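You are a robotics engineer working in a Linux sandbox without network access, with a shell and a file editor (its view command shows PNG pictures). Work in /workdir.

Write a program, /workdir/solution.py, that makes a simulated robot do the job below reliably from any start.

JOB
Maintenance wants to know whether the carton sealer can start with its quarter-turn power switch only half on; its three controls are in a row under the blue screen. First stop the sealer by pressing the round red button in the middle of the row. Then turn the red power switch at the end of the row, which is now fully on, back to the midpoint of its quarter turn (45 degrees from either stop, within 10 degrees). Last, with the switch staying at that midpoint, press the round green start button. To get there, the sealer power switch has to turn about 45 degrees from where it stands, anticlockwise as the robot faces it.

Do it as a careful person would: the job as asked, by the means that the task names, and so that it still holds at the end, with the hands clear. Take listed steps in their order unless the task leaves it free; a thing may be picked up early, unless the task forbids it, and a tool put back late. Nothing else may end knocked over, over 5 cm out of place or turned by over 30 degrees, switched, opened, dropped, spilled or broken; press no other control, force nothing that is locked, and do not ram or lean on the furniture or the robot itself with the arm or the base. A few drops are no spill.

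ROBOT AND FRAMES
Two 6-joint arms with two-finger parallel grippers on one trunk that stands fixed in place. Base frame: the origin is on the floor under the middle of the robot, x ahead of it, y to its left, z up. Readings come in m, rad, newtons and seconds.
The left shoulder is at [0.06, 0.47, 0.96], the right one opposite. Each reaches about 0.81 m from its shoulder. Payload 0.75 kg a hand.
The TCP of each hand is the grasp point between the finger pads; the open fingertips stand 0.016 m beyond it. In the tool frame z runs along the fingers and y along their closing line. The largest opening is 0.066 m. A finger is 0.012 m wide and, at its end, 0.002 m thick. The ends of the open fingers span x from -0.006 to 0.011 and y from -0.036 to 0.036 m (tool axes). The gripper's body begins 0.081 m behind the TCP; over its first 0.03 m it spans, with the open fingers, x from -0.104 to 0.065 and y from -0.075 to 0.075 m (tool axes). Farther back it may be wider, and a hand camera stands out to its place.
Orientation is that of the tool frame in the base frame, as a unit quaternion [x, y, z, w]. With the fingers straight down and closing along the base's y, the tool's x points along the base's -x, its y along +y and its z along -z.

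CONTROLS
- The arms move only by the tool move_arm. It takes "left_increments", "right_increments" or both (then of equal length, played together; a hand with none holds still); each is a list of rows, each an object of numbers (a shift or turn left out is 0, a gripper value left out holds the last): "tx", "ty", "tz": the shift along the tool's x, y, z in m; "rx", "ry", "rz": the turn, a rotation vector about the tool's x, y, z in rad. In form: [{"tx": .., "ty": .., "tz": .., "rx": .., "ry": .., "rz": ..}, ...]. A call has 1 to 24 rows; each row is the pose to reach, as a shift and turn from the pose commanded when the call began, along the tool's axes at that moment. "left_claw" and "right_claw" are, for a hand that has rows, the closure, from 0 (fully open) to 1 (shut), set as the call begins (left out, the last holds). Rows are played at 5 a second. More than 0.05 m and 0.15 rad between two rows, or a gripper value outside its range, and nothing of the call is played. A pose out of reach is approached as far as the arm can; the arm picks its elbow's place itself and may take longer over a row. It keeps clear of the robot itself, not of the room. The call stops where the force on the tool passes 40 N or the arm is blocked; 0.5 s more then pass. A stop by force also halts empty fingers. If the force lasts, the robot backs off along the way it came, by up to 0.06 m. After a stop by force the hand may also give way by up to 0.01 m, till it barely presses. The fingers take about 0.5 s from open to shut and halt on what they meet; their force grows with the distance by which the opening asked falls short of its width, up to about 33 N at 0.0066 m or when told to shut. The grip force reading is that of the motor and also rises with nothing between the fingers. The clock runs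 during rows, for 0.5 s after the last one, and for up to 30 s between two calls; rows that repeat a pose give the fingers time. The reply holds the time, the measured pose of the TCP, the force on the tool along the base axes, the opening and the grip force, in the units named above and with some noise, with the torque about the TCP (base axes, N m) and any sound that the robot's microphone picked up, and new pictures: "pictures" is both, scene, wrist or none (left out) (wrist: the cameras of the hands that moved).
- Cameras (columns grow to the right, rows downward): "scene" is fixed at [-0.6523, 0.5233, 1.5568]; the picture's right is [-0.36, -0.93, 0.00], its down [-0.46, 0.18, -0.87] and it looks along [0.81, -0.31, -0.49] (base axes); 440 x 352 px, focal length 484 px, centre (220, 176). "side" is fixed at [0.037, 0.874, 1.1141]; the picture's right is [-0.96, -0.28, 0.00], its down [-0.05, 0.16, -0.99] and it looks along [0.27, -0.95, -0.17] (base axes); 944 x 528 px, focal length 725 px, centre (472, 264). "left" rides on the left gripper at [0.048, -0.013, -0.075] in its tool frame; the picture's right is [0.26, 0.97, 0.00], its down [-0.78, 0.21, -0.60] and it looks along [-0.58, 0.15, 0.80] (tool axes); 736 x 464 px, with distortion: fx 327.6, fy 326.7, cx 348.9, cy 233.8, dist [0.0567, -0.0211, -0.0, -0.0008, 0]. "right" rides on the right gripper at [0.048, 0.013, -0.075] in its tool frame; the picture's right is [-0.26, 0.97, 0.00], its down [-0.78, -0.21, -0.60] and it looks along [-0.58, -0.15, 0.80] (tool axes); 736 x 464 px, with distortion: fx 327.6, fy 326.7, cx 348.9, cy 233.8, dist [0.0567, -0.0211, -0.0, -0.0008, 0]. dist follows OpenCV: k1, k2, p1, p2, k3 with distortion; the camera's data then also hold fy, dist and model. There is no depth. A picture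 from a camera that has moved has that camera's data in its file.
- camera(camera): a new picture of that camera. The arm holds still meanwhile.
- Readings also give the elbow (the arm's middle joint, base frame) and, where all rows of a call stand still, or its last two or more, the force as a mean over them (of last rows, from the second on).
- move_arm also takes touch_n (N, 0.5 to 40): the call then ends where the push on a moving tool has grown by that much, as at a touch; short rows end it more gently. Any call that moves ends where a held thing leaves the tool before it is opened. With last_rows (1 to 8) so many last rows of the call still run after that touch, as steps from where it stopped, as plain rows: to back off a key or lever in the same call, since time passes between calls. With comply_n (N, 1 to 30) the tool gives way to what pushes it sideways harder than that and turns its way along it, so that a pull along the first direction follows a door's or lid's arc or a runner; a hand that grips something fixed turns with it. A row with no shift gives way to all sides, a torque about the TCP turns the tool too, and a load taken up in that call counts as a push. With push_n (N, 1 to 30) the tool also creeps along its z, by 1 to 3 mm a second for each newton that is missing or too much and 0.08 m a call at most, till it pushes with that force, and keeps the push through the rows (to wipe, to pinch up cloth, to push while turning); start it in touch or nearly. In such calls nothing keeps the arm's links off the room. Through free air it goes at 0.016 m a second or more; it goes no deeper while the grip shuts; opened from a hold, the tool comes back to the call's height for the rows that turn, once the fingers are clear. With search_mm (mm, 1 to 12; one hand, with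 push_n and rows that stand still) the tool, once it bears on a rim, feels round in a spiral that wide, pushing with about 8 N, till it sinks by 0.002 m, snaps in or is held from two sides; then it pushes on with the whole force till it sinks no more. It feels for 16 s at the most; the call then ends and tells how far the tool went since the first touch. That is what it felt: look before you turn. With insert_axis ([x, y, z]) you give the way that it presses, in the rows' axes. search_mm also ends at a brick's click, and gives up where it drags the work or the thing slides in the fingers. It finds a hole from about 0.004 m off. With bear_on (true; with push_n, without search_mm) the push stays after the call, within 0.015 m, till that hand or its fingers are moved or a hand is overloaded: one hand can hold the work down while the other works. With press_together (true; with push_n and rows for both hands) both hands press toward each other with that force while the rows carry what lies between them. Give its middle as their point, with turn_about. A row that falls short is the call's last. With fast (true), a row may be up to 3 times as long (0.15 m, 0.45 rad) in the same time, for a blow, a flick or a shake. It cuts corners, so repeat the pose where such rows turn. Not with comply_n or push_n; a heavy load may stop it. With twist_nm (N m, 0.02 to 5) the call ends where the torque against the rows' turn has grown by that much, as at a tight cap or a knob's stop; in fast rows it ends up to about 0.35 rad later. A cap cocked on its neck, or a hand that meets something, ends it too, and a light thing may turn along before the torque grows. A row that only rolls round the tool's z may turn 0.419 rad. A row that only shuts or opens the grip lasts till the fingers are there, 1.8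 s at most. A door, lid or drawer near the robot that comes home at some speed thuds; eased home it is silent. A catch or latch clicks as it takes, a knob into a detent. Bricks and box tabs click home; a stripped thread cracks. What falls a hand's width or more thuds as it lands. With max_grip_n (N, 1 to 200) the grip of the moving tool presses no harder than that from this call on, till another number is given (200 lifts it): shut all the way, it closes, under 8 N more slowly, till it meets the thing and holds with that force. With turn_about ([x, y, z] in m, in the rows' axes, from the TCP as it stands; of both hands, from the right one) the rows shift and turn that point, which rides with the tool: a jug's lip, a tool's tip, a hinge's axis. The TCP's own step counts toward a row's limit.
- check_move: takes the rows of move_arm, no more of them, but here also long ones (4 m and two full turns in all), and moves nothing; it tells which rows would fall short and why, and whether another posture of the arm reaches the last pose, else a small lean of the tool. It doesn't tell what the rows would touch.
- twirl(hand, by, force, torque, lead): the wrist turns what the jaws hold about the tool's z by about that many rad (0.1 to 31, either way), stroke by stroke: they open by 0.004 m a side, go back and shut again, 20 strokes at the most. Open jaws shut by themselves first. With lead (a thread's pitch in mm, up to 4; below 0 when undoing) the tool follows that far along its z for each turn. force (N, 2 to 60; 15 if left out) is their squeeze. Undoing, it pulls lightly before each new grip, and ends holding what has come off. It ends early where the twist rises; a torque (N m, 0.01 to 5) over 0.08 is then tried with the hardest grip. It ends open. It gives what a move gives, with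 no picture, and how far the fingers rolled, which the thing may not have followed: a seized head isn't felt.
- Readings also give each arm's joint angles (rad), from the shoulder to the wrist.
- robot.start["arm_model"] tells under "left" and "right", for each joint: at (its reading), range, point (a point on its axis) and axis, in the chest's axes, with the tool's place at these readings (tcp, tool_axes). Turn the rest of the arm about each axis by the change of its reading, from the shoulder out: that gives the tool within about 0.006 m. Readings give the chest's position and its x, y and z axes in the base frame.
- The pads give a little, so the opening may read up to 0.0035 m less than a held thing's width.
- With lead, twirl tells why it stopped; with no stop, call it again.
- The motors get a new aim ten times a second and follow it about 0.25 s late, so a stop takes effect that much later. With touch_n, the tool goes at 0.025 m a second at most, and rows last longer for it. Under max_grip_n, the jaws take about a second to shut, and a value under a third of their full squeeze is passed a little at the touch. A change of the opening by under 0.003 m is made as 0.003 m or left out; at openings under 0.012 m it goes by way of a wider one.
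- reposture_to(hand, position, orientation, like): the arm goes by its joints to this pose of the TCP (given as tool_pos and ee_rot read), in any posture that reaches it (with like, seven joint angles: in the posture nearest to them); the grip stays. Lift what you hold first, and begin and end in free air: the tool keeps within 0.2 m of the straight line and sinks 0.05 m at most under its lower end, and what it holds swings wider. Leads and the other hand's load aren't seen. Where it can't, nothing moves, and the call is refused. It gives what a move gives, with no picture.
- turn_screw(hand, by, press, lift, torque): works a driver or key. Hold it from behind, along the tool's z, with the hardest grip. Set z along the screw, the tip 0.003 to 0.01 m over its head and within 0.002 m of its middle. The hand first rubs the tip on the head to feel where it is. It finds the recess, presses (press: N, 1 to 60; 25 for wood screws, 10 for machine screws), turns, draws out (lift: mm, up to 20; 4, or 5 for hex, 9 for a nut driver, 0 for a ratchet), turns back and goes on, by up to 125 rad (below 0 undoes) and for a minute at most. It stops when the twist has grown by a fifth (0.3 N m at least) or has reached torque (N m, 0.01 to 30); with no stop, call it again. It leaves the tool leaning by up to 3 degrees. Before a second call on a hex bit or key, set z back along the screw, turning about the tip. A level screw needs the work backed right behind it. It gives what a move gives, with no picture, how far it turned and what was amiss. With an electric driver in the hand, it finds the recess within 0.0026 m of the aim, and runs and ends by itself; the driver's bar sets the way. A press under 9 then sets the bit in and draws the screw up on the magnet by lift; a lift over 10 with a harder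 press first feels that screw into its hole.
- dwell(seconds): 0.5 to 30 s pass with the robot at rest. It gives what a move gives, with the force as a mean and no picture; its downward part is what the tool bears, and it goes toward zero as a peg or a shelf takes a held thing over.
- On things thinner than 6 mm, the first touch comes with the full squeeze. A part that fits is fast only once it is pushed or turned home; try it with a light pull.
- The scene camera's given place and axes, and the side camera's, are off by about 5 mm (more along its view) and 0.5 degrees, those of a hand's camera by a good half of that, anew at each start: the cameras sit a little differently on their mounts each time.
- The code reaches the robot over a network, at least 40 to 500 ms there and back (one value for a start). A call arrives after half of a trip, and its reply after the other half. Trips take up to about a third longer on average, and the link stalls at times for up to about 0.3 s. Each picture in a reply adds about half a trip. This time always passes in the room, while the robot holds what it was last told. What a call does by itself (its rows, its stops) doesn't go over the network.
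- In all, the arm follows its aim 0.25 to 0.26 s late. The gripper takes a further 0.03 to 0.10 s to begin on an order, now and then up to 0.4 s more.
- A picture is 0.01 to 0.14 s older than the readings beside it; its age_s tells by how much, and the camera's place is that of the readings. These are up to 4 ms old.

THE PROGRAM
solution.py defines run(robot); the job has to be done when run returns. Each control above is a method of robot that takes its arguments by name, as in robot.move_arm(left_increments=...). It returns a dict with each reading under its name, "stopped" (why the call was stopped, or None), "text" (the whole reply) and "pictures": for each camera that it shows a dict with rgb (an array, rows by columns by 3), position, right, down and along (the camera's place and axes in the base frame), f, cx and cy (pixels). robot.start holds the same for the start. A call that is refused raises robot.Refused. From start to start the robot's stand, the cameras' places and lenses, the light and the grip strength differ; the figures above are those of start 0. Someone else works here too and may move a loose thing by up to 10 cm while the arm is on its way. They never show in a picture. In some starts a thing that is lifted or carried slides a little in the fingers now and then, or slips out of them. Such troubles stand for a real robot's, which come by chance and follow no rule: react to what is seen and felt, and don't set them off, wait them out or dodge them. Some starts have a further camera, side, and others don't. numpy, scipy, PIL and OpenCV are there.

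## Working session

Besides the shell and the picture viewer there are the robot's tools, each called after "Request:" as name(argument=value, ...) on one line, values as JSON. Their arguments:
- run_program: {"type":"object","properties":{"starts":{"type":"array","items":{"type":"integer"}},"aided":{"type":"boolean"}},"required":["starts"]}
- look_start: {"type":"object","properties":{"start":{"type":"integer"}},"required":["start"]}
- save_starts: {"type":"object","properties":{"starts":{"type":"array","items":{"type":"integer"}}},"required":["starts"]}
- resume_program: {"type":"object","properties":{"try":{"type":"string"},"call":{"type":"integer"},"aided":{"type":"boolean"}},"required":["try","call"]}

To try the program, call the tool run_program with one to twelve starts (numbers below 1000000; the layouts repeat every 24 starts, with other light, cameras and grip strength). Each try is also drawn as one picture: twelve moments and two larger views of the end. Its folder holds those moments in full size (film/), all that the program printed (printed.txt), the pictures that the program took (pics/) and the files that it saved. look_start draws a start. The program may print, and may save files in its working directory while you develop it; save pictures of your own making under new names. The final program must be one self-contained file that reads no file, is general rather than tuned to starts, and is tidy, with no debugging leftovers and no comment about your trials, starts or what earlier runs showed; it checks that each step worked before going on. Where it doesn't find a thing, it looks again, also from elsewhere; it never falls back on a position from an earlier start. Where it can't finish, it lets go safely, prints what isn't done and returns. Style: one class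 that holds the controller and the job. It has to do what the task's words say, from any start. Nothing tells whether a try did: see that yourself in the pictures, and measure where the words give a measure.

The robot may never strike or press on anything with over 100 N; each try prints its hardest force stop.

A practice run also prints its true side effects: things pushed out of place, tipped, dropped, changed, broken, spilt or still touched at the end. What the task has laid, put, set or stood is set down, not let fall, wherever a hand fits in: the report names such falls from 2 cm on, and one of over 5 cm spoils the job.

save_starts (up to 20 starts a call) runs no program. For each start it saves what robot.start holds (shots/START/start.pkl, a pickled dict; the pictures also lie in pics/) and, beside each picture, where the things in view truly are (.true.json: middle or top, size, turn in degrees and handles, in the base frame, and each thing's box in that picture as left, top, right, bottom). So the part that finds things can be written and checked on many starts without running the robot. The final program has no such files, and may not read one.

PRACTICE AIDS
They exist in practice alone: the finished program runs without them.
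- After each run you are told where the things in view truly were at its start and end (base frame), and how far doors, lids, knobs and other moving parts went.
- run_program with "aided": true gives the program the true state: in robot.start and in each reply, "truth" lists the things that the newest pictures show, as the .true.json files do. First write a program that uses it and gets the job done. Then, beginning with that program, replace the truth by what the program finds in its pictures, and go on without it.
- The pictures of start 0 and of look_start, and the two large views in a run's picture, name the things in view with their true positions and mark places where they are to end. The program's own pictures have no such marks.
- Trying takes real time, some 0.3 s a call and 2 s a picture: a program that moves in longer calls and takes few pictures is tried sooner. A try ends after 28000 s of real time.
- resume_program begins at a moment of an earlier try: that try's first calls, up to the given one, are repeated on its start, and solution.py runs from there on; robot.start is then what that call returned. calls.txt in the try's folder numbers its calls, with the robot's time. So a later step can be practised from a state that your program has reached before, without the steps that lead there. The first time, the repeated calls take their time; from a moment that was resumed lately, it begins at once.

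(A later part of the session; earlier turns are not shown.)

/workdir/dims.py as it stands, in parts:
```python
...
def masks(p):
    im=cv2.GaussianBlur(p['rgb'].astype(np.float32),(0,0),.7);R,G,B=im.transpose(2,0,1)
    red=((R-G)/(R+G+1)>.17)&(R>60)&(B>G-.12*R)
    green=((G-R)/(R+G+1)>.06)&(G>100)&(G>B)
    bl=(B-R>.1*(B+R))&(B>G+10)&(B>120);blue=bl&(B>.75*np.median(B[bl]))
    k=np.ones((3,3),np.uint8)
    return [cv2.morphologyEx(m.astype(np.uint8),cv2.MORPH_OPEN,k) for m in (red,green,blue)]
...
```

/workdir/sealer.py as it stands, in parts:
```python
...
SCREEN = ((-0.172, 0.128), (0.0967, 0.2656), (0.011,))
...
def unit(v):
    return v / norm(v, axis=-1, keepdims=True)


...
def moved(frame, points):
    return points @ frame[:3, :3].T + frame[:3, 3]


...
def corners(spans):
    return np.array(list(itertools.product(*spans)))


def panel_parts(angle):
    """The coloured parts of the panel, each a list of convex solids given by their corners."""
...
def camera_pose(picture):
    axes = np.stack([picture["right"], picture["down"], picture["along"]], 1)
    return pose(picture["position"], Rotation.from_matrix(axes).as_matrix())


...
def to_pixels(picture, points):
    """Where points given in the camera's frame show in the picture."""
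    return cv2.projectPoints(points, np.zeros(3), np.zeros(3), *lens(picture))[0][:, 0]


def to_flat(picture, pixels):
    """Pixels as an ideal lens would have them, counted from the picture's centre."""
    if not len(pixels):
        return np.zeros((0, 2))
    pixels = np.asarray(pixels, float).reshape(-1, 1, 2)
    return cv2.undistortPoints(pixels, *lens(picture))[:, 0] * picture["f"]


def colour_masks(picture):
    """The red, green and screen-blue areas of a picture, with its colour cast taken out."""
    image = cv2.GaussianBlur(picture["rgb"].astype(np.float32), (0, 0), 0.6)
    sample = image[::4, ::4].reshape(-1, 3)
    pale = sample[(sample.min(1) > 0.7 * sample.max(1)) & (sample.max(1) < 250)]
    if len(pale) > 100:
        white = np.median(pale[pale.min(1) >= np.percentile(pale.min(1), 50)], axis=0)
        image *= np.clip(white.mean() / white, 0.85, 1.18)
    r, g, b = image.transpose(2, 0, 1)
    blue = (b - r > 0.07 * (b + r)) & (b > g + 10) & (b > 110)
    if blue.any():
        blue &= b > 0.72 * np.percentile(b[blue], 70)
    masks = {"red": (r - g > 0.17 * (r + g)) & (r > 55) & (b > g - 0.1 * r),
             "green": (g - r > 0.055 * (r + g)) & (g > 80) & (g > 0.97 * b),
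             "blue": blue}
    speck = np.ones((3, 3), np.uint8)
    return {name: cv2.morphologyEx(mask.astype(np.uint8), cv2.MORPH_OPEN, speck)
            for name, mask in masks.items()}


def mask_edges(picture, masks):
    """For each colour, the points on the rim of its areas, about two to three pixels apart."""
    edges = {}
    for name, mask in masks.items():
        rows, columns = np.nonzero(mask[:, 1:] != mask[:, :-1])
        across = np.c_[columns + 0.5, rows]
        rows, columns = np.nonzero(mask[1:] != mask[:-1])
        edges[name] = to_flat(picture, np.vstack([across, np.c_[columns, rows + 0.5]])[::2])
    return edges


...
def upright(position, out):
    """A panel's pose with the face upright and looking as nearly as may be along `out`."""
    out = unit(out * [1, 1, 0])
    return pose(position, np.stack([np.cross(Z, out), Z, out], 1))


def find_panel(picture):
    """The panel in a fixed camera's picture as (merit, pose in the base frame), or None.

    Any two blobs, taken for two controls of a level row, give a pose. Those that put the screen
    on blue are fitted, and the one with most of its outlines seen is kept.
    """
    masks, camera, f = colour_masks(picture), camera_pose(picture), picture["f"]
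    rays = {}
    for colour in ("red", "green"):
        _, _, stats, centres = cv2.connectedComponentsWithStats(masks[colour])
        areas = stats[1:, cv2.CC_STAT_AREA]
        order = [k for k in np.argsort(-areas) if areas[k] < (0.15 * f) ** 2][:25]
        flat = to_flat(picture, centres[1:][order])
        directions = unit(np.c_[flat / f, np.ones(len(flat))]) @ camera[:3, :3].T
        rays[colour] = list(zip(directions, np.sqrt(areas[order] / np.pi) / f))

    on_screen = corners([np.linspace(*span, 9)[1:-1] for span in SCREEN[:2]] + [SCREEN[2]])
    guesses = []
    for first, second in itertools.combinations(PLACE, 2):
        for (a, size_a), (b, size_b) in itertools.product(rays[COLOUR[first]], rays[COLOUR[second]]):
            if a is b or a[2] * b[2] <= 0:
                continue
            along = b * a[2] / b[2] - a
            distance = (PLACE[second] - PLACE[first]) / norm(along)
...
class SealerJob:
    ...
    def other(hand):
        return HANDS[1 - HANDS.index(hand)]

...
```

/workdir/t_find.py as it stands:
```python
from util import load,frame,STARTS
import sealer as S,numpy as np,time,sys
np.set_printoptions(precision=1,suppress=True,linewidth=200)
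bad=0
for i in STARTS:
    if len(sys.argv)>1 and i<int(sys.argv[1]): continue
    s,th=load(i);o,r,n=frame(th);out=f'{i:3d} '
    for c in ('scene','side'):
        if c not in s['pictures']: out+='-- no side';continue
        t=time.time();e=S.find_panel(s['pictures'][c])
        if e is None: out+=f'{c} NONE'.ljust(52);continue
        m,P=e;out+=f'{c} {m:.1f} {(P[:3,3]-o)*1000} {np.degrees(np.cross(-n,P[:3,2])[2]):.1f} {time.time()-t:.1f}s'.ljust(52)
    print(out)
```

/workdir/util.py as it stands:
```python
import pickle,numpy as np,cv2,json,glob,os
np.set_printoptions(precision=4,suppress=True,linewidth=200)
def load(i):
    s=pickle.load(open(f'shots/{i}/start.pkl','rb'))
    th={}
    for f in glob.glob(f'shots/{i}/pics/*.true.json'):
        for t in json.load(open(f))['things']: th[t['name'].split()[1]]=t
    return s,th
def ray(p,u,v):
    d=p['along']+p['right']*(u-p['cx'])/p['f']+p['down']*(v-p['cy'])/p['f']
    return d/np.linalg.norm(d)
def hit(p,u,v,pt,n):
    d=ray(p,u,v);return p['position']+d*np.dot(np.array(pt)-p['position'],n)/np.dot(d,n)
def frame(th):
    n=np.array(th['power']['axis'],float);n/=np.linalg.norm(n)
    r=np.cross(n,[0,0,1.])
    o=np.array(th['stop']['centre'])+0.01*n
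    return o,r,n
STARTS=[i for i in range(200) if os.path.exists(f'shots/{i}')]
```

```bash
cd /workdir && sed -n 450,500p sealer.py; cat > t_draw.py <<'E'
from util import load,frame
import sealer as S,numpy as np,cv2,sys
from numpy.linalg import inv
def draw(p,view,angle=0,k=2,crop=True):
    im=cv2.resize(p['rgb'][:,:,::-1],None,fx=k,fy=k,interpolation=cv2.INTER_CUBIC).copy()
    allp=[]
    if view is not None:
      for n,sol in S.panel_parts(angle).items():
        for s in sol:
            px=S.to_pixels(p,S.moved(view,s));allp.append(px)
            h=cv2.convexHull(((px+.5)*k-.5).astype(np.float32))
            cv2.polylines(im,[np.round(h*16).astype(np.int32)],True,(0,255,255),1,cv2.LINE_AA,4)
    return im
if __name__=='__main__':
    ims=[]
    for a in sys.argv[1:]:
        i,c=a.split(':');s,th=load(int(i));p=s['pictures'][c];o,r,n=frame(th)
        e=S.find_panel(p);cam=S.camera_pose(p)
        im=draw(p,None if e is None else inv(cam)@e[1],k=3)
        m=S.colour_masks(p);mm=np.stack([m['blue'],m['green'],m['red']],2)*255;mm=cv2.resize(mm,None,fx=3,fy=3,interpolation=0)
        u,v=S.to_pixels(p,S.moved(inv(cam),o[None]+[0,0,.1]))[0]*3
        w=300 if c=='scene' else 700
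        f=lambda im:cv2.resize(cv2.getRectSubPix(im,(2*w,2*w),(u,v)),(450,450))
        ims.append(np.vstack([f(im),f(mm)]))
    cv2.imwrite('z.png',np.hstack(ims))
E
python3 t_draw.py 16:scene 30:scene 37:scene 29:side
```

```text
                tilt = 0.02 * abs(pitch - 20) + 0.012 * abs(yaw)
                options.append((60 * min(room, 0.03) + 3 * min(play, 0.35) - tilt, tool))
        return max(options, key=lambda option: option[0], default=None)

    def plan_work(self):
        """Choose the hand, its wrist's side and its tilt at each control."""
        plans = []
        for hand, bend in itertools.product(HANDS, (-1, 1)):
            tilts = {control: self.best_tilt(hand, bend, control) for control in PLACE}
            if all(tilts.values()):
                reach = norm(self.panel[:3, 3] - self.arms[hand]["shoulder"])
                merit = sum(tilt[0] for tilt in tilts.values()) - 10 * reach - 0.2 * bend
                plans.append((merit, hand, bend, {control: tilt[1] for control, tilt in tilts.items()}))
        if not plans:
            raise Failed("neither hand reaches all three controls")
        _, self.hand, self.wrist, self.work = max(plans, key=lambda plan: plan[0])

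    def route(self, hand, goal):
        """Joint angles from the present posture to `goal`, by two waypoints that keep the arm clear."""
        start, other = self.joints(hand), self.other(hand)
        shares = (np.arange(10)[:, None] + 1) / 10

        def sample(waypoints):
            ends = np.concatenate([np.broadcast_to(start, (len(waypoints), 1, 6)), waypoints,
                                   np.broadcast_to(goal, (len(waypoints), 1, 6))], 1)
            legs = np.diff(ends, axis=1)
            q = (ends[:, :-1, None] + shares * legs[:, :, None]).reshape(-1, 6)
            return q, np.repeat(norm(legs * (1.5, 1.5, 1.2, 0.6, 0.8, 0.5), axis=2), len(shares), axis=1)

        def room(q):
            return np.minimum(self.clearance(hand, q), self.distance_to(hand, q, other, self.joints(other)))

        at_start, at_goal = room(np.array([start, goal]))
        least = min(at_start, at_goal, 0.02) - 0.003

        def cost(waypoints):
            q, lengths = sample(waypoints)
            spare = room(q)
            tight = (np.maximum(1 - spare / 0.06, 0) ** 2 * 8 + self.depth_behind(hand, q) * 30)
            barred = np.maximum(least - spare, 0) * 2000 + np.maximum(0.03 - self.joint_room(hand, q), 0) * 200
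            return (lengths * (1 + tight.reshape(lengths.shape)) + barred.reshape(lengths.shape)).mean(1)

        straight = start + np.array([[1 / 3], [2 / 3]]) * (goal - start)
        for boldness in (0.25, 0.5, 0.8):
            best, spread = straight, np.full((2, 6), boldness * min(1, abs(goal - start).max()))
            centre = best
            for _ in range(14):
                tries = np.concatenate([[best], centre + spread * self.random.normal(size=(70, 2, 6))])
                elite = tries[np.argsort(cost(tries))[:10]]
                best, centre, spread = elite[0], elite.mean(0), 0.5 * spread + 0.5 * elite.std(0)
            q = sample(best[None])[0]
```

View /workdir/z.png

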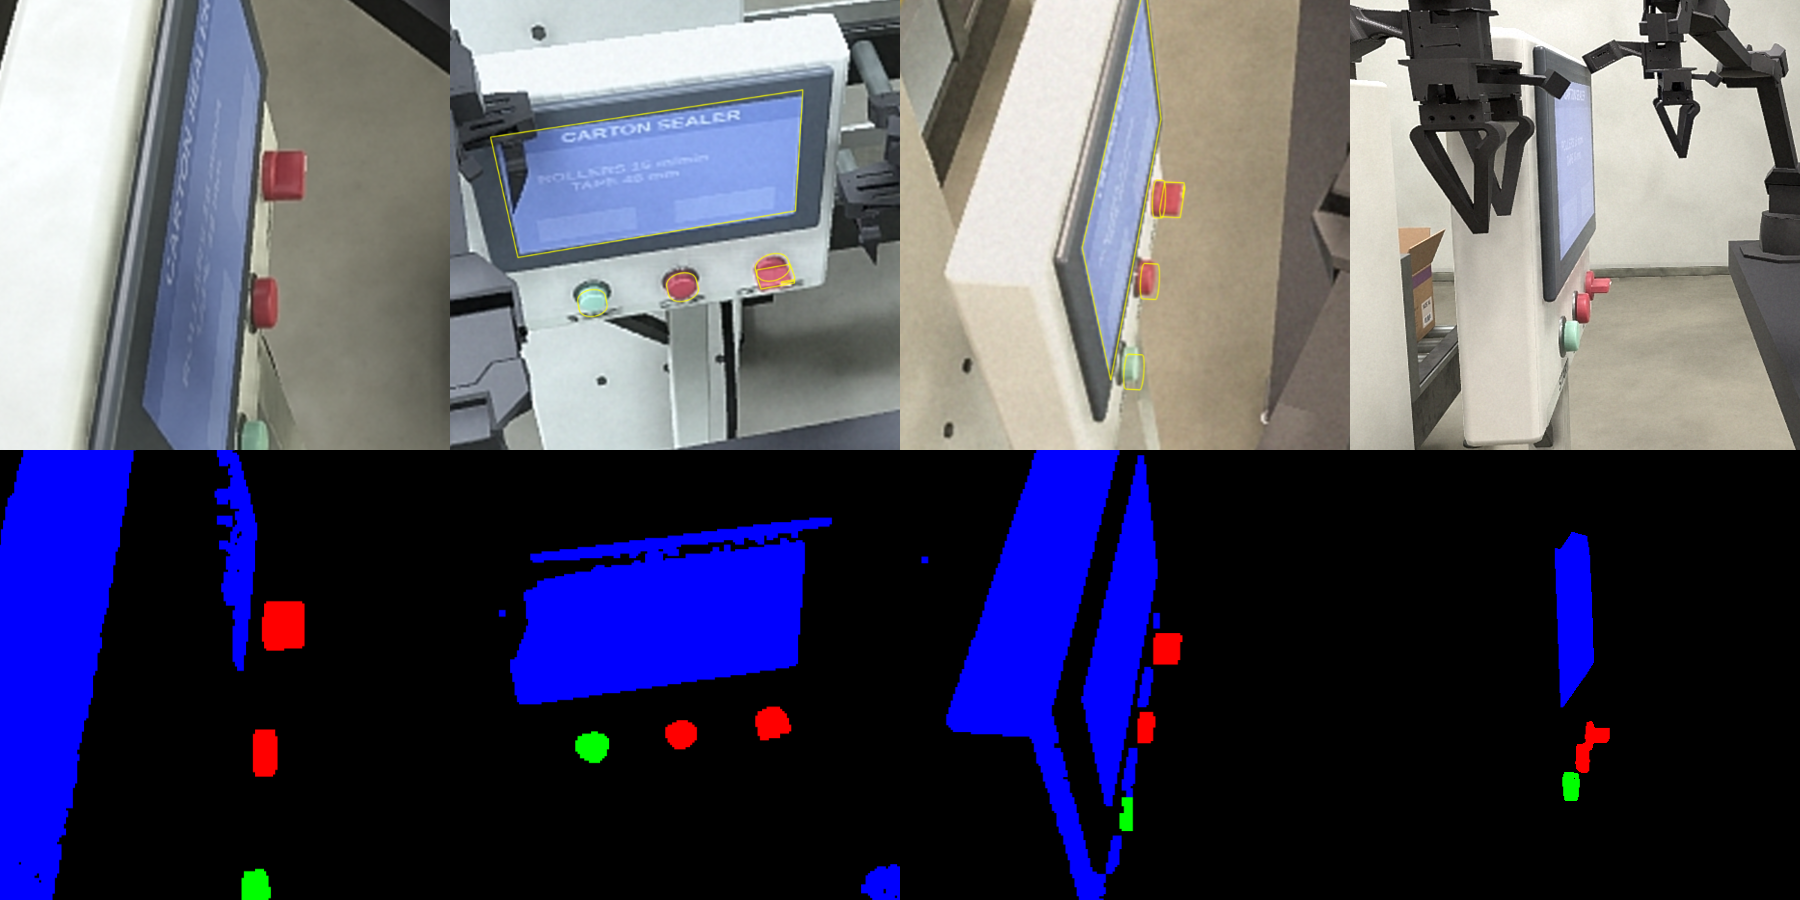

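```bash
cd /workdir && cat > t_col.py <<'E'
from util import load,frame,STARTS
import sealer as S,numpy as np,cv2
from numpy.linalg import inv
np.set_printoptions(precision=2,suppress=True,linewidth=200)
for i in STARTS:
    s,th=load(i);o,r,n=frame(th);P=S.upright(o,-n);out=f'{i:3d} '
    for c in ('scene','side'):
        p=s['pictures'][c];cam=S.camera_pose(p)
        pts=S.corners([np.linspace(*sp,9)[2:-2] for sp in S.SCREEN[:2]]+[S.SCREEN[2]])
        px=np.round(S.to_pixels(p,S.moved(inv(cam)@P,pts))).astype(int)
        px=px[np.all((px>=0)&(px<p['rgb'].shape[1::-1]),1)]
        col=p['rgb'][px[:,1],px[:,0]].astype(float);col=col[col[:,2]>=np.median(col[:,2])];col=np.median(col,0)
        sample=p['rgb'][::4,::4].reshape(-1,3).astype(float)
        pale=sample[(sample.min(1)>.7*sample.max(1))&(sample.max(1)<250)]
        w=[np.median(pale[pale.min(1)>=np.percentile(pale.min(1),k)],0) for k in (50,90)]
        f=lambda c:(c[2]-c[0])/(c[2]+c[0])
        out+=f'{c} {col} {f(col):.2f} w50 {f(w[0]):+.3f} w90 {f(w[1]):+.3f}   '
    print(out)
E
python3 t_col.py
```

```text
  0 scene [129. 143. 197.] 0.21 w50 -0.050 w90 -0.048   side [138. 153. 209.] 0.20 w50 -0.031 w90 -0.026   
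  1 scene [199.5 217.  255. ] 0.12 w50 -0.069 w90 -0.055   side [138. 158. 205.] 0.20 w50 -0.009 w90 +0.009   
  2 scene [140. 148. 192.] 0.16 w50 -0.104 w90 -0.099   side [129. 144. 192.] 0.20 w50 -0.048 w90 -0.049   
  3 scene [131. 148. 208.] 0.23 w50 -0.036 w90 -0.023   side [116. 130. 175.] 0.20 w50 -0.037 w90 -0.030   
  4 scene [143. 163. 209.] 0.19 w50 -0.057 w90 -0.054   side [153. 171. 207.] 0.15 w50 -0.041 w90 -0.035   
  5 scene [138. 160. 217.] 0.22 w50 -0.014 w90 -0.002   side [155.  163.  199.5] 0.13 w50 -0.041 w90 -0.044   
  7 scene [138. 157. 212.] 0.21 w50 -0.048 w90 -0.021   side [100. 121. 170.] 0.26 w50 +0.013 w90 +0.019   
  8 scene [124. 144. 200.] 0.23 w50 -0.037 w90 -0.012   side [154. 163. 192.] 0.11 w50 -0.037 w90 -0.037   
  9 scene [126. 151. 202.] 0.23 w50 -0.018 w90 -0.011   side [138. 166. 235.] 0.26 w50 -0.028 w90 +0.002   
 10 scene [129. 140. 183.] 0.17 w50 -0.062 w90 -0.063   side [106. 127. 174.] 0.24 w50 -0.026 w90 -0.017   
 11 scene [120. 142. 202.] 0.25 w50 -0.050 w90 -0.007   side [116. 132. 180.] 0.22 w50 -0.024 w90 -0.015   
 12 scene [164. 184. 236.] 0.18 w50 +0.003 w90 -0.002   side [156. 199. 255.] 0.24 w50 +0.134 w90 +0.128   
 13 scene [138. 153. 205.] 0.20 w50 -0.068 w90 -0.056   side [150.5 167.  217. ] 0.18 w50 -0.057 w90 -0.049   
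 14 scene [183. 194. 247.] 0.15 w50 -0.096 w90 -0.054   side [164. 189. 249.] 0.21 w50 -0.010 w90 +0.007   
 16 scene [122. 138. 178.] 0.19 w50 -0.072 w90 +0.002   side [126. 143. 181.] 0.18 w50 -0.033 w90 -0.049   
 17 scene [191.  199.5 241. ] 0.12 w50 -0.066 w90 -0.039   side [196. 212. 255.] 0.13 w50 -0.026 w90 -0.014   
 18 scene [192. 222. 255.] 0.14 w50 -0.064 w90 -0.018   side [151. 162. 208.] 0.16 w50 -0.081 w90 -0.048   
 19 scene [160. 179. 232.] 0.18 w50 -0.058 w90 -0.031   side [164. 185. 236.] 0.18 w50 -0.040 w90 -0.037   
 20 scene [149. 173. 235.] 0.22 w50 -0.029 w90 -0.026   side [216.5 232.5 255. ] 0.08 w50 -0.056 w90 -0.040   
 21 scene [146. 160. 206.] 0.17 w50 -0.065 w90 -0.051   side [151. 170. 219.] 0.18 w50 -0.029 w90 -0.028   
 22 scene [140. 152. 197.] 0.17 w50 -0.078 w90 -0.059   side [154. 165. 198.] 0.12 w50 -0.027 w90 -0.045   
 23 scene [148. 167. 225.] 0.21 w50 -0.081 w90 -0.002   side [155. 172. 231.] 0.20 w50 -0.034 w90 -0.022   
 24 scene [143.  156.5 216.5] 0.20 w50 -0.073 w90 -0.033   side [152. 171. 234.] 0.21 w50 -0.031 w90 -0.027   
 25 scene [149. 170. 239.] 0.23 w50 -0.042 w90 -0.002   side [154. 179. 243.] 0.22 w50 +0.000 w90 +0.004   
 26 scene [132. 139. 174.] 0.14 w50 -0.080 w90 -0.040   side [197. 206. 239.] 0.10 w50 -0.062 w90 -0.024   
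 27 scene [110. 126. 167.] 0.21 w50 -0.077 w90 -0.028   side [131. 155. 215.] 0.24 w50 -0.006 w90 -0.002   
 28 scene [119. 140. 202.] 0.26 w50 -0.005 w90 +0.011   side [115. 142. 204.] 0.28 w50 +0.028 w90 +0.040   
 29 scene [144. 161. 217.] 0.20 w50 -0.038 w90 -0.022   side [195.5 202.  231.5] 0.08 w50 -0.034 w90 -0.036   
 30 scene [139. 166. 235.] 0.26 w50 +0.007 w90 +0.031   side [124. 147. 216.] 0.27 w50 +0.023 w90 +0.019   
 31 scene [151.5 166.  214.5] 0.17 w50 -0.059 w90 -0.069   side [175. 177. 176.] 0.00 w50 -0.035 w90 -0.032   
 32 scene [152. 177. 255.] 0.25 w50 +0.012 w90 +0.039   side [182. 199. 243.] 0.14 w50 +0.010 w90 +0.007   
 33 scene [152. 171. 232.] 0.21 w50 -0.052 w90 -0.016   side [145. 171. 247.] 0.26 w50 +0.021 w90 +0.024   
 34 scene [144. 159. 213.] 0.19 w50 -0.030 w90 -0.046   side [175.  189.5 226. ] 0.13 w50 -0.046 w90 -0.049   
 35 scene [145. 168. 227.] 0.22 w50 -0.070 w90 -0.020   side [129. 147. 190.] 0.19 w50 -0.053 w90 -0.044   
 36 scene [123. 151. 212.] 0.27 w50 -0.013 w90 -0.008   side [108. 125. 168.] 0.22 w50 -0.047 w90 -0.042   
 37 scene [169.  183.5 222. ] 0.14 w50 -0.123 w90 -0.043   side [173.  183.  223.5] 0.13 w50 -0.057 w90 -0.061   
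 38 scene [123. 138. 193.] 0.22 w50 -0.039 w90 -0.028   side [173. 173. 211.] 0.10 w50 -0.063 w90 -0.071   
 39 scene [160. 192. 249.] 0.22 w50 +0.006 w90 +0.022   side [174. 203. 255.] 0.19 w50 -0.022 w90 -0.007   
```

Request:
save_starts(starts=[40,41,42,43,44,45,46,47,48,49,50,51,52,53,54,55,56,57,58,59])

```text
shots/40: start.pkl, pics/000_scene.true.json, pics/000_right.true.json, pics/000_left.true.json, pics/000_side.true.json
shots/41: start.pkl, pics/000_scene.true.json, pics/000_right.true.json, pics/000_left.true.json, pics/000_side.true.json
shots/42: start.pkl, pics/000_scene.true.json, pics/000_right.true.json, pics/000_left.true.json, pics/000_side.true.json
shots/43: start.pkl, pics/000_scene.true.json, pics/000_right.true.json, pics/000_left.true.json, pics/000_side.true.json
shots/44: start.pkl, pics/000_scene.true.json, pics/000_right.true.json, pics/000_left.true.json, pics/000_side.true.json
shots/45: start.pkl, pics/000_scene.true.json, pics/000_right.true.json, pics/000_left.true.json, pics/000_side.true.json
shots/46: start.pkl, pics/000_scene.true.json, pics/000_right.true.json, pics/000_left.true.json, pics/000_side.true.json
shots/47: start.pkl, pics/000_scene.true.json, pics/000_right.true.json, pics/000_left.true.json, pics/000_side.true.json
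shots/48: start.pkl, pics/000_scene.true.json, pics/000_right.true.json, pics/000_left.true.json, pics/000_side.true.json
shots/49: start.pkl, pics/000_scene.true.json, pics/000_right.true.json, pics/000_left.true.json, pics/000_side.true.json
shots/50: start.pkl, pics/000_scene.true.json, pics/000_right.true.json, pics/000_left.true.json, pics/000_side.true.json
shots/51: start.pkl, pics/000_scene.true.json, pics/000_right.true.json, pics/000_left.true.json, pics/000_side.true.json
shots/52: start.pkl, pics/000_scene.true.json, pics/000_right.true.json, pics/000_left.true.json, pics/000_side.true.json
shots/53: start.pkl, pics/000_scene.true.json, pics/000_right.true.json, pics/000_left.true.json, pics/000_side.true.json
shots/54: start.pkl, pics/000_scene.true.json, pics/000_right.true.json, pics/000_left.true.json, pics/000_side.true.json
shots/55: start.pkl, pics/000_scene.true.json, pics/000_right.true.json, pics/000_left.true.json, pics/000_side.true.json
shots/56: start.pkl, pics/000_scene.true.json, pics/000_right.true.json, pics/000_left.true.json, pics/000_side.true.json
shots/57: start.pkl, pics/000_scene.true.json, pics/000_right.true.json, pics/000_left.true.json, pics/000_side.true.json
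shots/58: start.pkl, pics/000_scene.true.json, pics/000_right.true.json, pics/000_left.true.json, pics/000_side.true.json
shots/59: start.pkl, pics/000_scene.true.json, pics/000_right.true.json, pics/000_left.true.json, pics/000_side.true.json
```

```bash
cd /workdir && python3 - <<'E'
s=open('sealer.py').read()
s=s.replace("""np.percentile(pale.min(1), 50)], axis=0)
        image *= np.clip(white.mean() / white, 0.85, 1.18)""","""np.percentile(pale.min(1), 88)], axis=0)
        image *= np.clip(white.mean() / white, (0.96, 0.93, 0.85), (1.18, 1.07, 1.05))""")
s=s.replace("""        _, _, stats, centres = cv2.connectedComponentsWithStats(masks[colour])
        areas = stats[1:, cv2.CC_STAT_AREA]
        order = [k for k in np.argsort(-areas) if areas[k] < (0.15 * f) ** 2][:25]
        flat = to_flat(picture, centres[1:][order])
        directions = unit(np.c_[flat / f, np.ones(len(flat))]) @ camera[:3, :3].T
        rays[colour] = list(zip(directions, np.sqrt(areas[order] / np.pi) / f))
""","""        centres, sizes = blobs(masks[colour], 0.08 * f)
        flat = to_flat(picture, centres)
        directions = unit(np.c_[flat / f, np.ones(len(flat))]) @ camera[:3, :3].T
        rays[colour] = list(zip(directions, sizes / f))
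""")
s=s.replace('''def mask_edges(picture''','''def blobs(mask, largest):
    """Centres and radii (px) of a mask's biggest blobs; those that meet at a neck are parted."""
    found = []
    for trim in (0, 2, 4):
        core = cv2.erode(mask, np.ones((3, 3), np.uint8), iterations=trim)
        _, _, stats, centres = cv2.connectedComponentsWithStats(core)
        for centre, area in zip(centres[1:], stats[1:, cv2.CC_STAT_AREA]):
            radius = np.sqrt(area / np.pi) + trim
            if radius < largest and all(norm(centre - other[:2]) > 0.5 * other[2] for other in found):
                found.append(np.r_[centre, radius])
    found = np.reshape(sorted(found, key=lambda blob: -blob[2])[:25], (-1, 3))
    return found[:, :2], found[:, 2]


def mask_edges(picture''')
open('sealer.py','w').write(s)
E
python3 t_find.py
```

```text
  0 scene 4.3 [3.1 3.5 9.1] -1.4 0.2s                   side 4.4 [-0.5  0.   5. ] -0.1 0.2s                 
  1 scene 4.8 [18.   0.4 -7. ] 0.6 0.1s                 side 5.0 [-3.   1.1  4.7] -0.3 0.2s                 
  2 scene 5.3 [0.2 2.9 2.3] 0.1 0.2s                    side 4.0 [ 1.2 10.3 -1.3] -0.9 0.2s                 
  3 scene 4.1 [-2.9 -6.8 -5.1] -2.1 0.1s                side 5.0 [-6.9 -2.1 -1. ] -0.6 0.2s                 
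  4 scene 3.9 [-4.9  4.3 -1. ] -0.9 0.1s                side 5.2 [ 2.3 -1.6  3.3] -0.1 0.2s                 
  5 scene 5.2 [-5.5 -4.3  6.3] -0.6 0.1s                side 4.0 [-0.7 -2.4 -0.2] -0.1 0.2s                 
  7 scene 3.9 [-4.5  1.9 10.8] -0.4 0.1s                side 5.2 [ 0.7 -2.   1.6] -0.1 0.2s                 
  8 scene 4.8 [6.1 2.8 7.2] 0.1 0.1s                    side 4.4 [-0.6 -2.2 -2.7] -0.6 0.2s                 
  9 scene 4.9 [-4.3 -0.7  4.9] 0.1 0.1s                 side 4.4 [-3.1  2.   3.8] 0.1 0.2s                  
 10 scene 4.9 [-5.4  8.1  4.9] -0.6 0.1s                side 5.2 [2.1 4.9 4.4] 0.0 0.2s                     
 11 scene 5.4 [ 8.7  3.3 -2.6] -0.0 0.1s                side 3.5 [-0.9  0.2  6.4] -0.4 0.2s                 
 12 scene 3.2 [-31.1  -7.1  11.2] 3.5 0.1s              side 4.1 [-1.2 -9.4 -0.6] 0.1 0.2s                  
 13 scene 5.0 [-8.2 -6.7  2.5] -0.1 0.1s                side 4.9 [0.6 1.1 5.1] 0.1 0.2s                     
 14 scene 4.3 [ 7.3 -5.8  1.2] -0.4 0.2s                side 4.8 [-0.3 -1.4 -2. ] -0.0 0.2s                 
 16 scene 4.6 [ 4.1  6.3 -0. ] 0.4 0.2s                 side 4.2 [ 4.7 -7.5 -0.8] 0.5 0.2s                  
 17 scene 4.0 [ 1.4 -2.6 -1.7] -0.9 0.1s                side 4.4 [-1.5 -3.6  4.6] -0.3 0.2s                 
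 18 scene 4.8 [-2.8 -9.4 11.8] -0.7 0.1s                side 4.8 [-3.6 -3.1  5.6] -0.5 0.2s                 
 19 scene 5.0 [1.9 9.1 0.9] -0.6 0.1s                   side 4.8 [ 0.3 -3.1 -0.2] -0.3 0.2s                 
 20 scene 5.2 [2.1 1.8 7.2] -0.0 0.1s                   side 4.7 [-5.1  3.   5.1] -0.7 0.2s                 
 21 scene 5.5 [-2.5  2.9  4.3] 0.4 0.2s                 side 5.4 [2.6 4.3 0.8] -0.5 0.2s                    
 22 scene 3.9 [-0.6  1.1  5.7] -0.6 0.2s                side 4.7 [-3.5  2.6  9.5] -0.2 0.2s                 
 23 scene 5.4 [-1.1 -2.2 -6.2] -0.1 0.1s                side 5.0 [-4.   2.9  4.8] -0.6 0.2s                 
 24 scene 3.7 [ 6.8 -3.3 -3.9] 1.2 0.1s                 side 4.5 [-2.9 -2.6  2.3] -0.3 0.2s                 
 25 scene 5.5 [-9.4  4.6 -0.5] -0.7 0.1s                side 5.0 [2.2 0.  6.3] -0.4 0.2s                    
 26 scene 5.0 [5.2 6.6 8.7] 0.3 0.1s                    side 4.2 [-1.3 -2.5  8.3] -1.0 0.2s                 
 27 scene 4.3 [-2.3 -1.6  1.2] -0.2 0.1s                side 5.0 [-3.6 -4.7  5.9] -0.1 0.1s                 
 28 scene 4.2 [ 6.1  0.8 -1. ] 0.3 0.1s                 side 4.9 [-0.  -0.7  2.4] -0.3 0.2s                 
 29 scene 5.3 [-5.8 -7.2  2.4] -0.1 0.1s                side 4.7 [ 3.5 -3.  -1.7] -0.2 0.2s                 
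 30 scene 4.5 [-0.3 -1.9  7.6] -0.4 0.1s                side 3.5 [ 2.6 -8.6 -9. ] -0.2 0.1s                 
 31 scene 5.3 [8.1 9.1 4.7] -0.8 0.1s                   side 3.6 [-1.8  4.7  5.1] -0.4 0.1s                 
 32 scene 5.1 [-2.4  0.2  1.8] -0.6 0.1s                side 4.7 [-1.9  3.2  2.9] -0.2 0.2s                 
 33 scene 4.0 [-4.4 -1.2  2.1] -0.3 0.1s                side 4.9 [-10.9   0.4   3.3] -0.1 0.2s              
 34 scene 5.1 [1.8 6.2 4.9] -1.0 0.1s                   side 4.5 [-1.1 -1.1 -2. ] 0.0 0.2s                  
 35 scene 5.6 [0.5 8.9 3.1] -0.3 0.1s                   side 4.7 [0.5 2.2 3.8] 0.2 0.1s                     
 36 scene 4.3 [ 3.5 -5.   6.8] -1.0 0.1s                side 4.5 [-1.1  1.5 -1.9] -0.1 0.2s                 
 37 scene 5.1 [-1.7 -6.2 11.4] -0.2 0.1s                side 5.3 [-16.2   2.8   5.2] -0.5 0.2s              
 38 scene 4.4 [13.6  2.5  8.3] 0.3 0.1s                 side 4.5 [-5.8 -6.9  0.6] -0.6 0.2s                 
 39 scene 3.9 [0.4 4.  6.6] -0.1 0.1s                   side 3.4 [-0.  -4.   0.2] -1.3 0.2s                 
 40 scene 5.0 [ 5.1  2.8 -2.5] -0.3 0.1s                side 4.7 [-9.3 -0.   4.4] -0.3 0.3s                 
 41 scene 3.9 [  3.4  -1.9 -13.9] -0.5 0.1s             side 5.0 [-5.5  5.1  6.3] -0.2 0.2s                 
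 42 scene NONE                                          side 5.1 [-3.6 10.5  6.4] -0.3 0.2s                 
 43 scene 4.3 [11.3  3.1  2.8] -1.0 0.1s                side 4.6 [3.  0.3 1.7] -0.5 0.2s                    
 44 scene 4.2 [ -6.3  -1.  -11.1] -0.7 0.1s             side 4.9 [-4.2 -0.8  5.3] -0.6 0.2s                 
 45 scene 5.0 [1.7 4.5 4.8] -0.0 0.1s                   side 5.5 [-4.  -1.6  5.6] -0.5 0.2s                 
 46 scene 5.7 [-0.8 -4.  -6. ] 0.1 0.1s                 side 4.3 [-1.1 -4.1  1.6] -0.3 0.2s                 
 47 scene 4.2 [-16.3   6.6  -8.1] -0.7 0.2s             side 4.9 [-2.6 -0.8 -1.5] -0.4 0.1s                 
 48 scene 4.4 [-6.7 -1.4  1.1] -0.9 0.1s                side 4.3 [-2.4  5.5  6.5] 0.3 0.1s                  
 49 scene 4.9 [-2.2 -0.7 -7. ] -0.4 0.1s                side 4.5 [ 6.1 -5.4  1.9] -0.2 0.2s                 
 50 scene 4.7 [5.2 5.7 0.4] 0.1 0.1s                    side 4.7 [-1.1  1.6  0.1] -0.3 0.2s                 
 51 scene 4.4 [-4.8 -4.1  8.9] -0.5 0.1s                side 4.7 [-1.3  4.1  4.6] -0.6 0.2s                 
 52 scene 4.8 [0.1 2.6 2.6] -0.1 0.1s                   side 4.7 [-5.  -5.7  3.6] -0.3 0.2s                 
 53 scene NONE                                          side 4.7 [ 3.2 -3.1  6.9] -0.4 0.2s                 
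 54 scene 3.8 [-3.1  5.9  3.1] -0.6 0.1s                side 4.0 [-0.  -0.4  0.2] 0.3 0.1s                  
 55 scene 3.9 [10.1  7.3 -5.7] -1.0 0.1s                side 4.4 [-3.4  7.3  3.4] -0.2 0.1s                 
 56 scene 3.4 [-3.1 -9.  -7.2] -0.2 0.1s                side 4.9 [2.1 2.9 0.3] -0.0 0.1s                    
 57 scene 4.4 [-2.2  8.2  5. ] -0.1 0.1s                side 4.3 [-0.4  1.4  1.7] 0.0 0.2s                  
 58 scene 4.6 [-5.1  2.7 -0.9] -0.0 0.1s                side 4.3 [1.9 4.  1.1] 0.2 0.1s                     
 59 scene 5.0 [-0.1  2.3  9.7] -0.1 0.1s                side 4.6 [-6.7  5.1  8. ] -0.9 0.2s                 
```

```bash
cd /workdir && python3 t_draw.py 42:scene 53:scene 12:scene 47:scene
```

```text
(no output)
```

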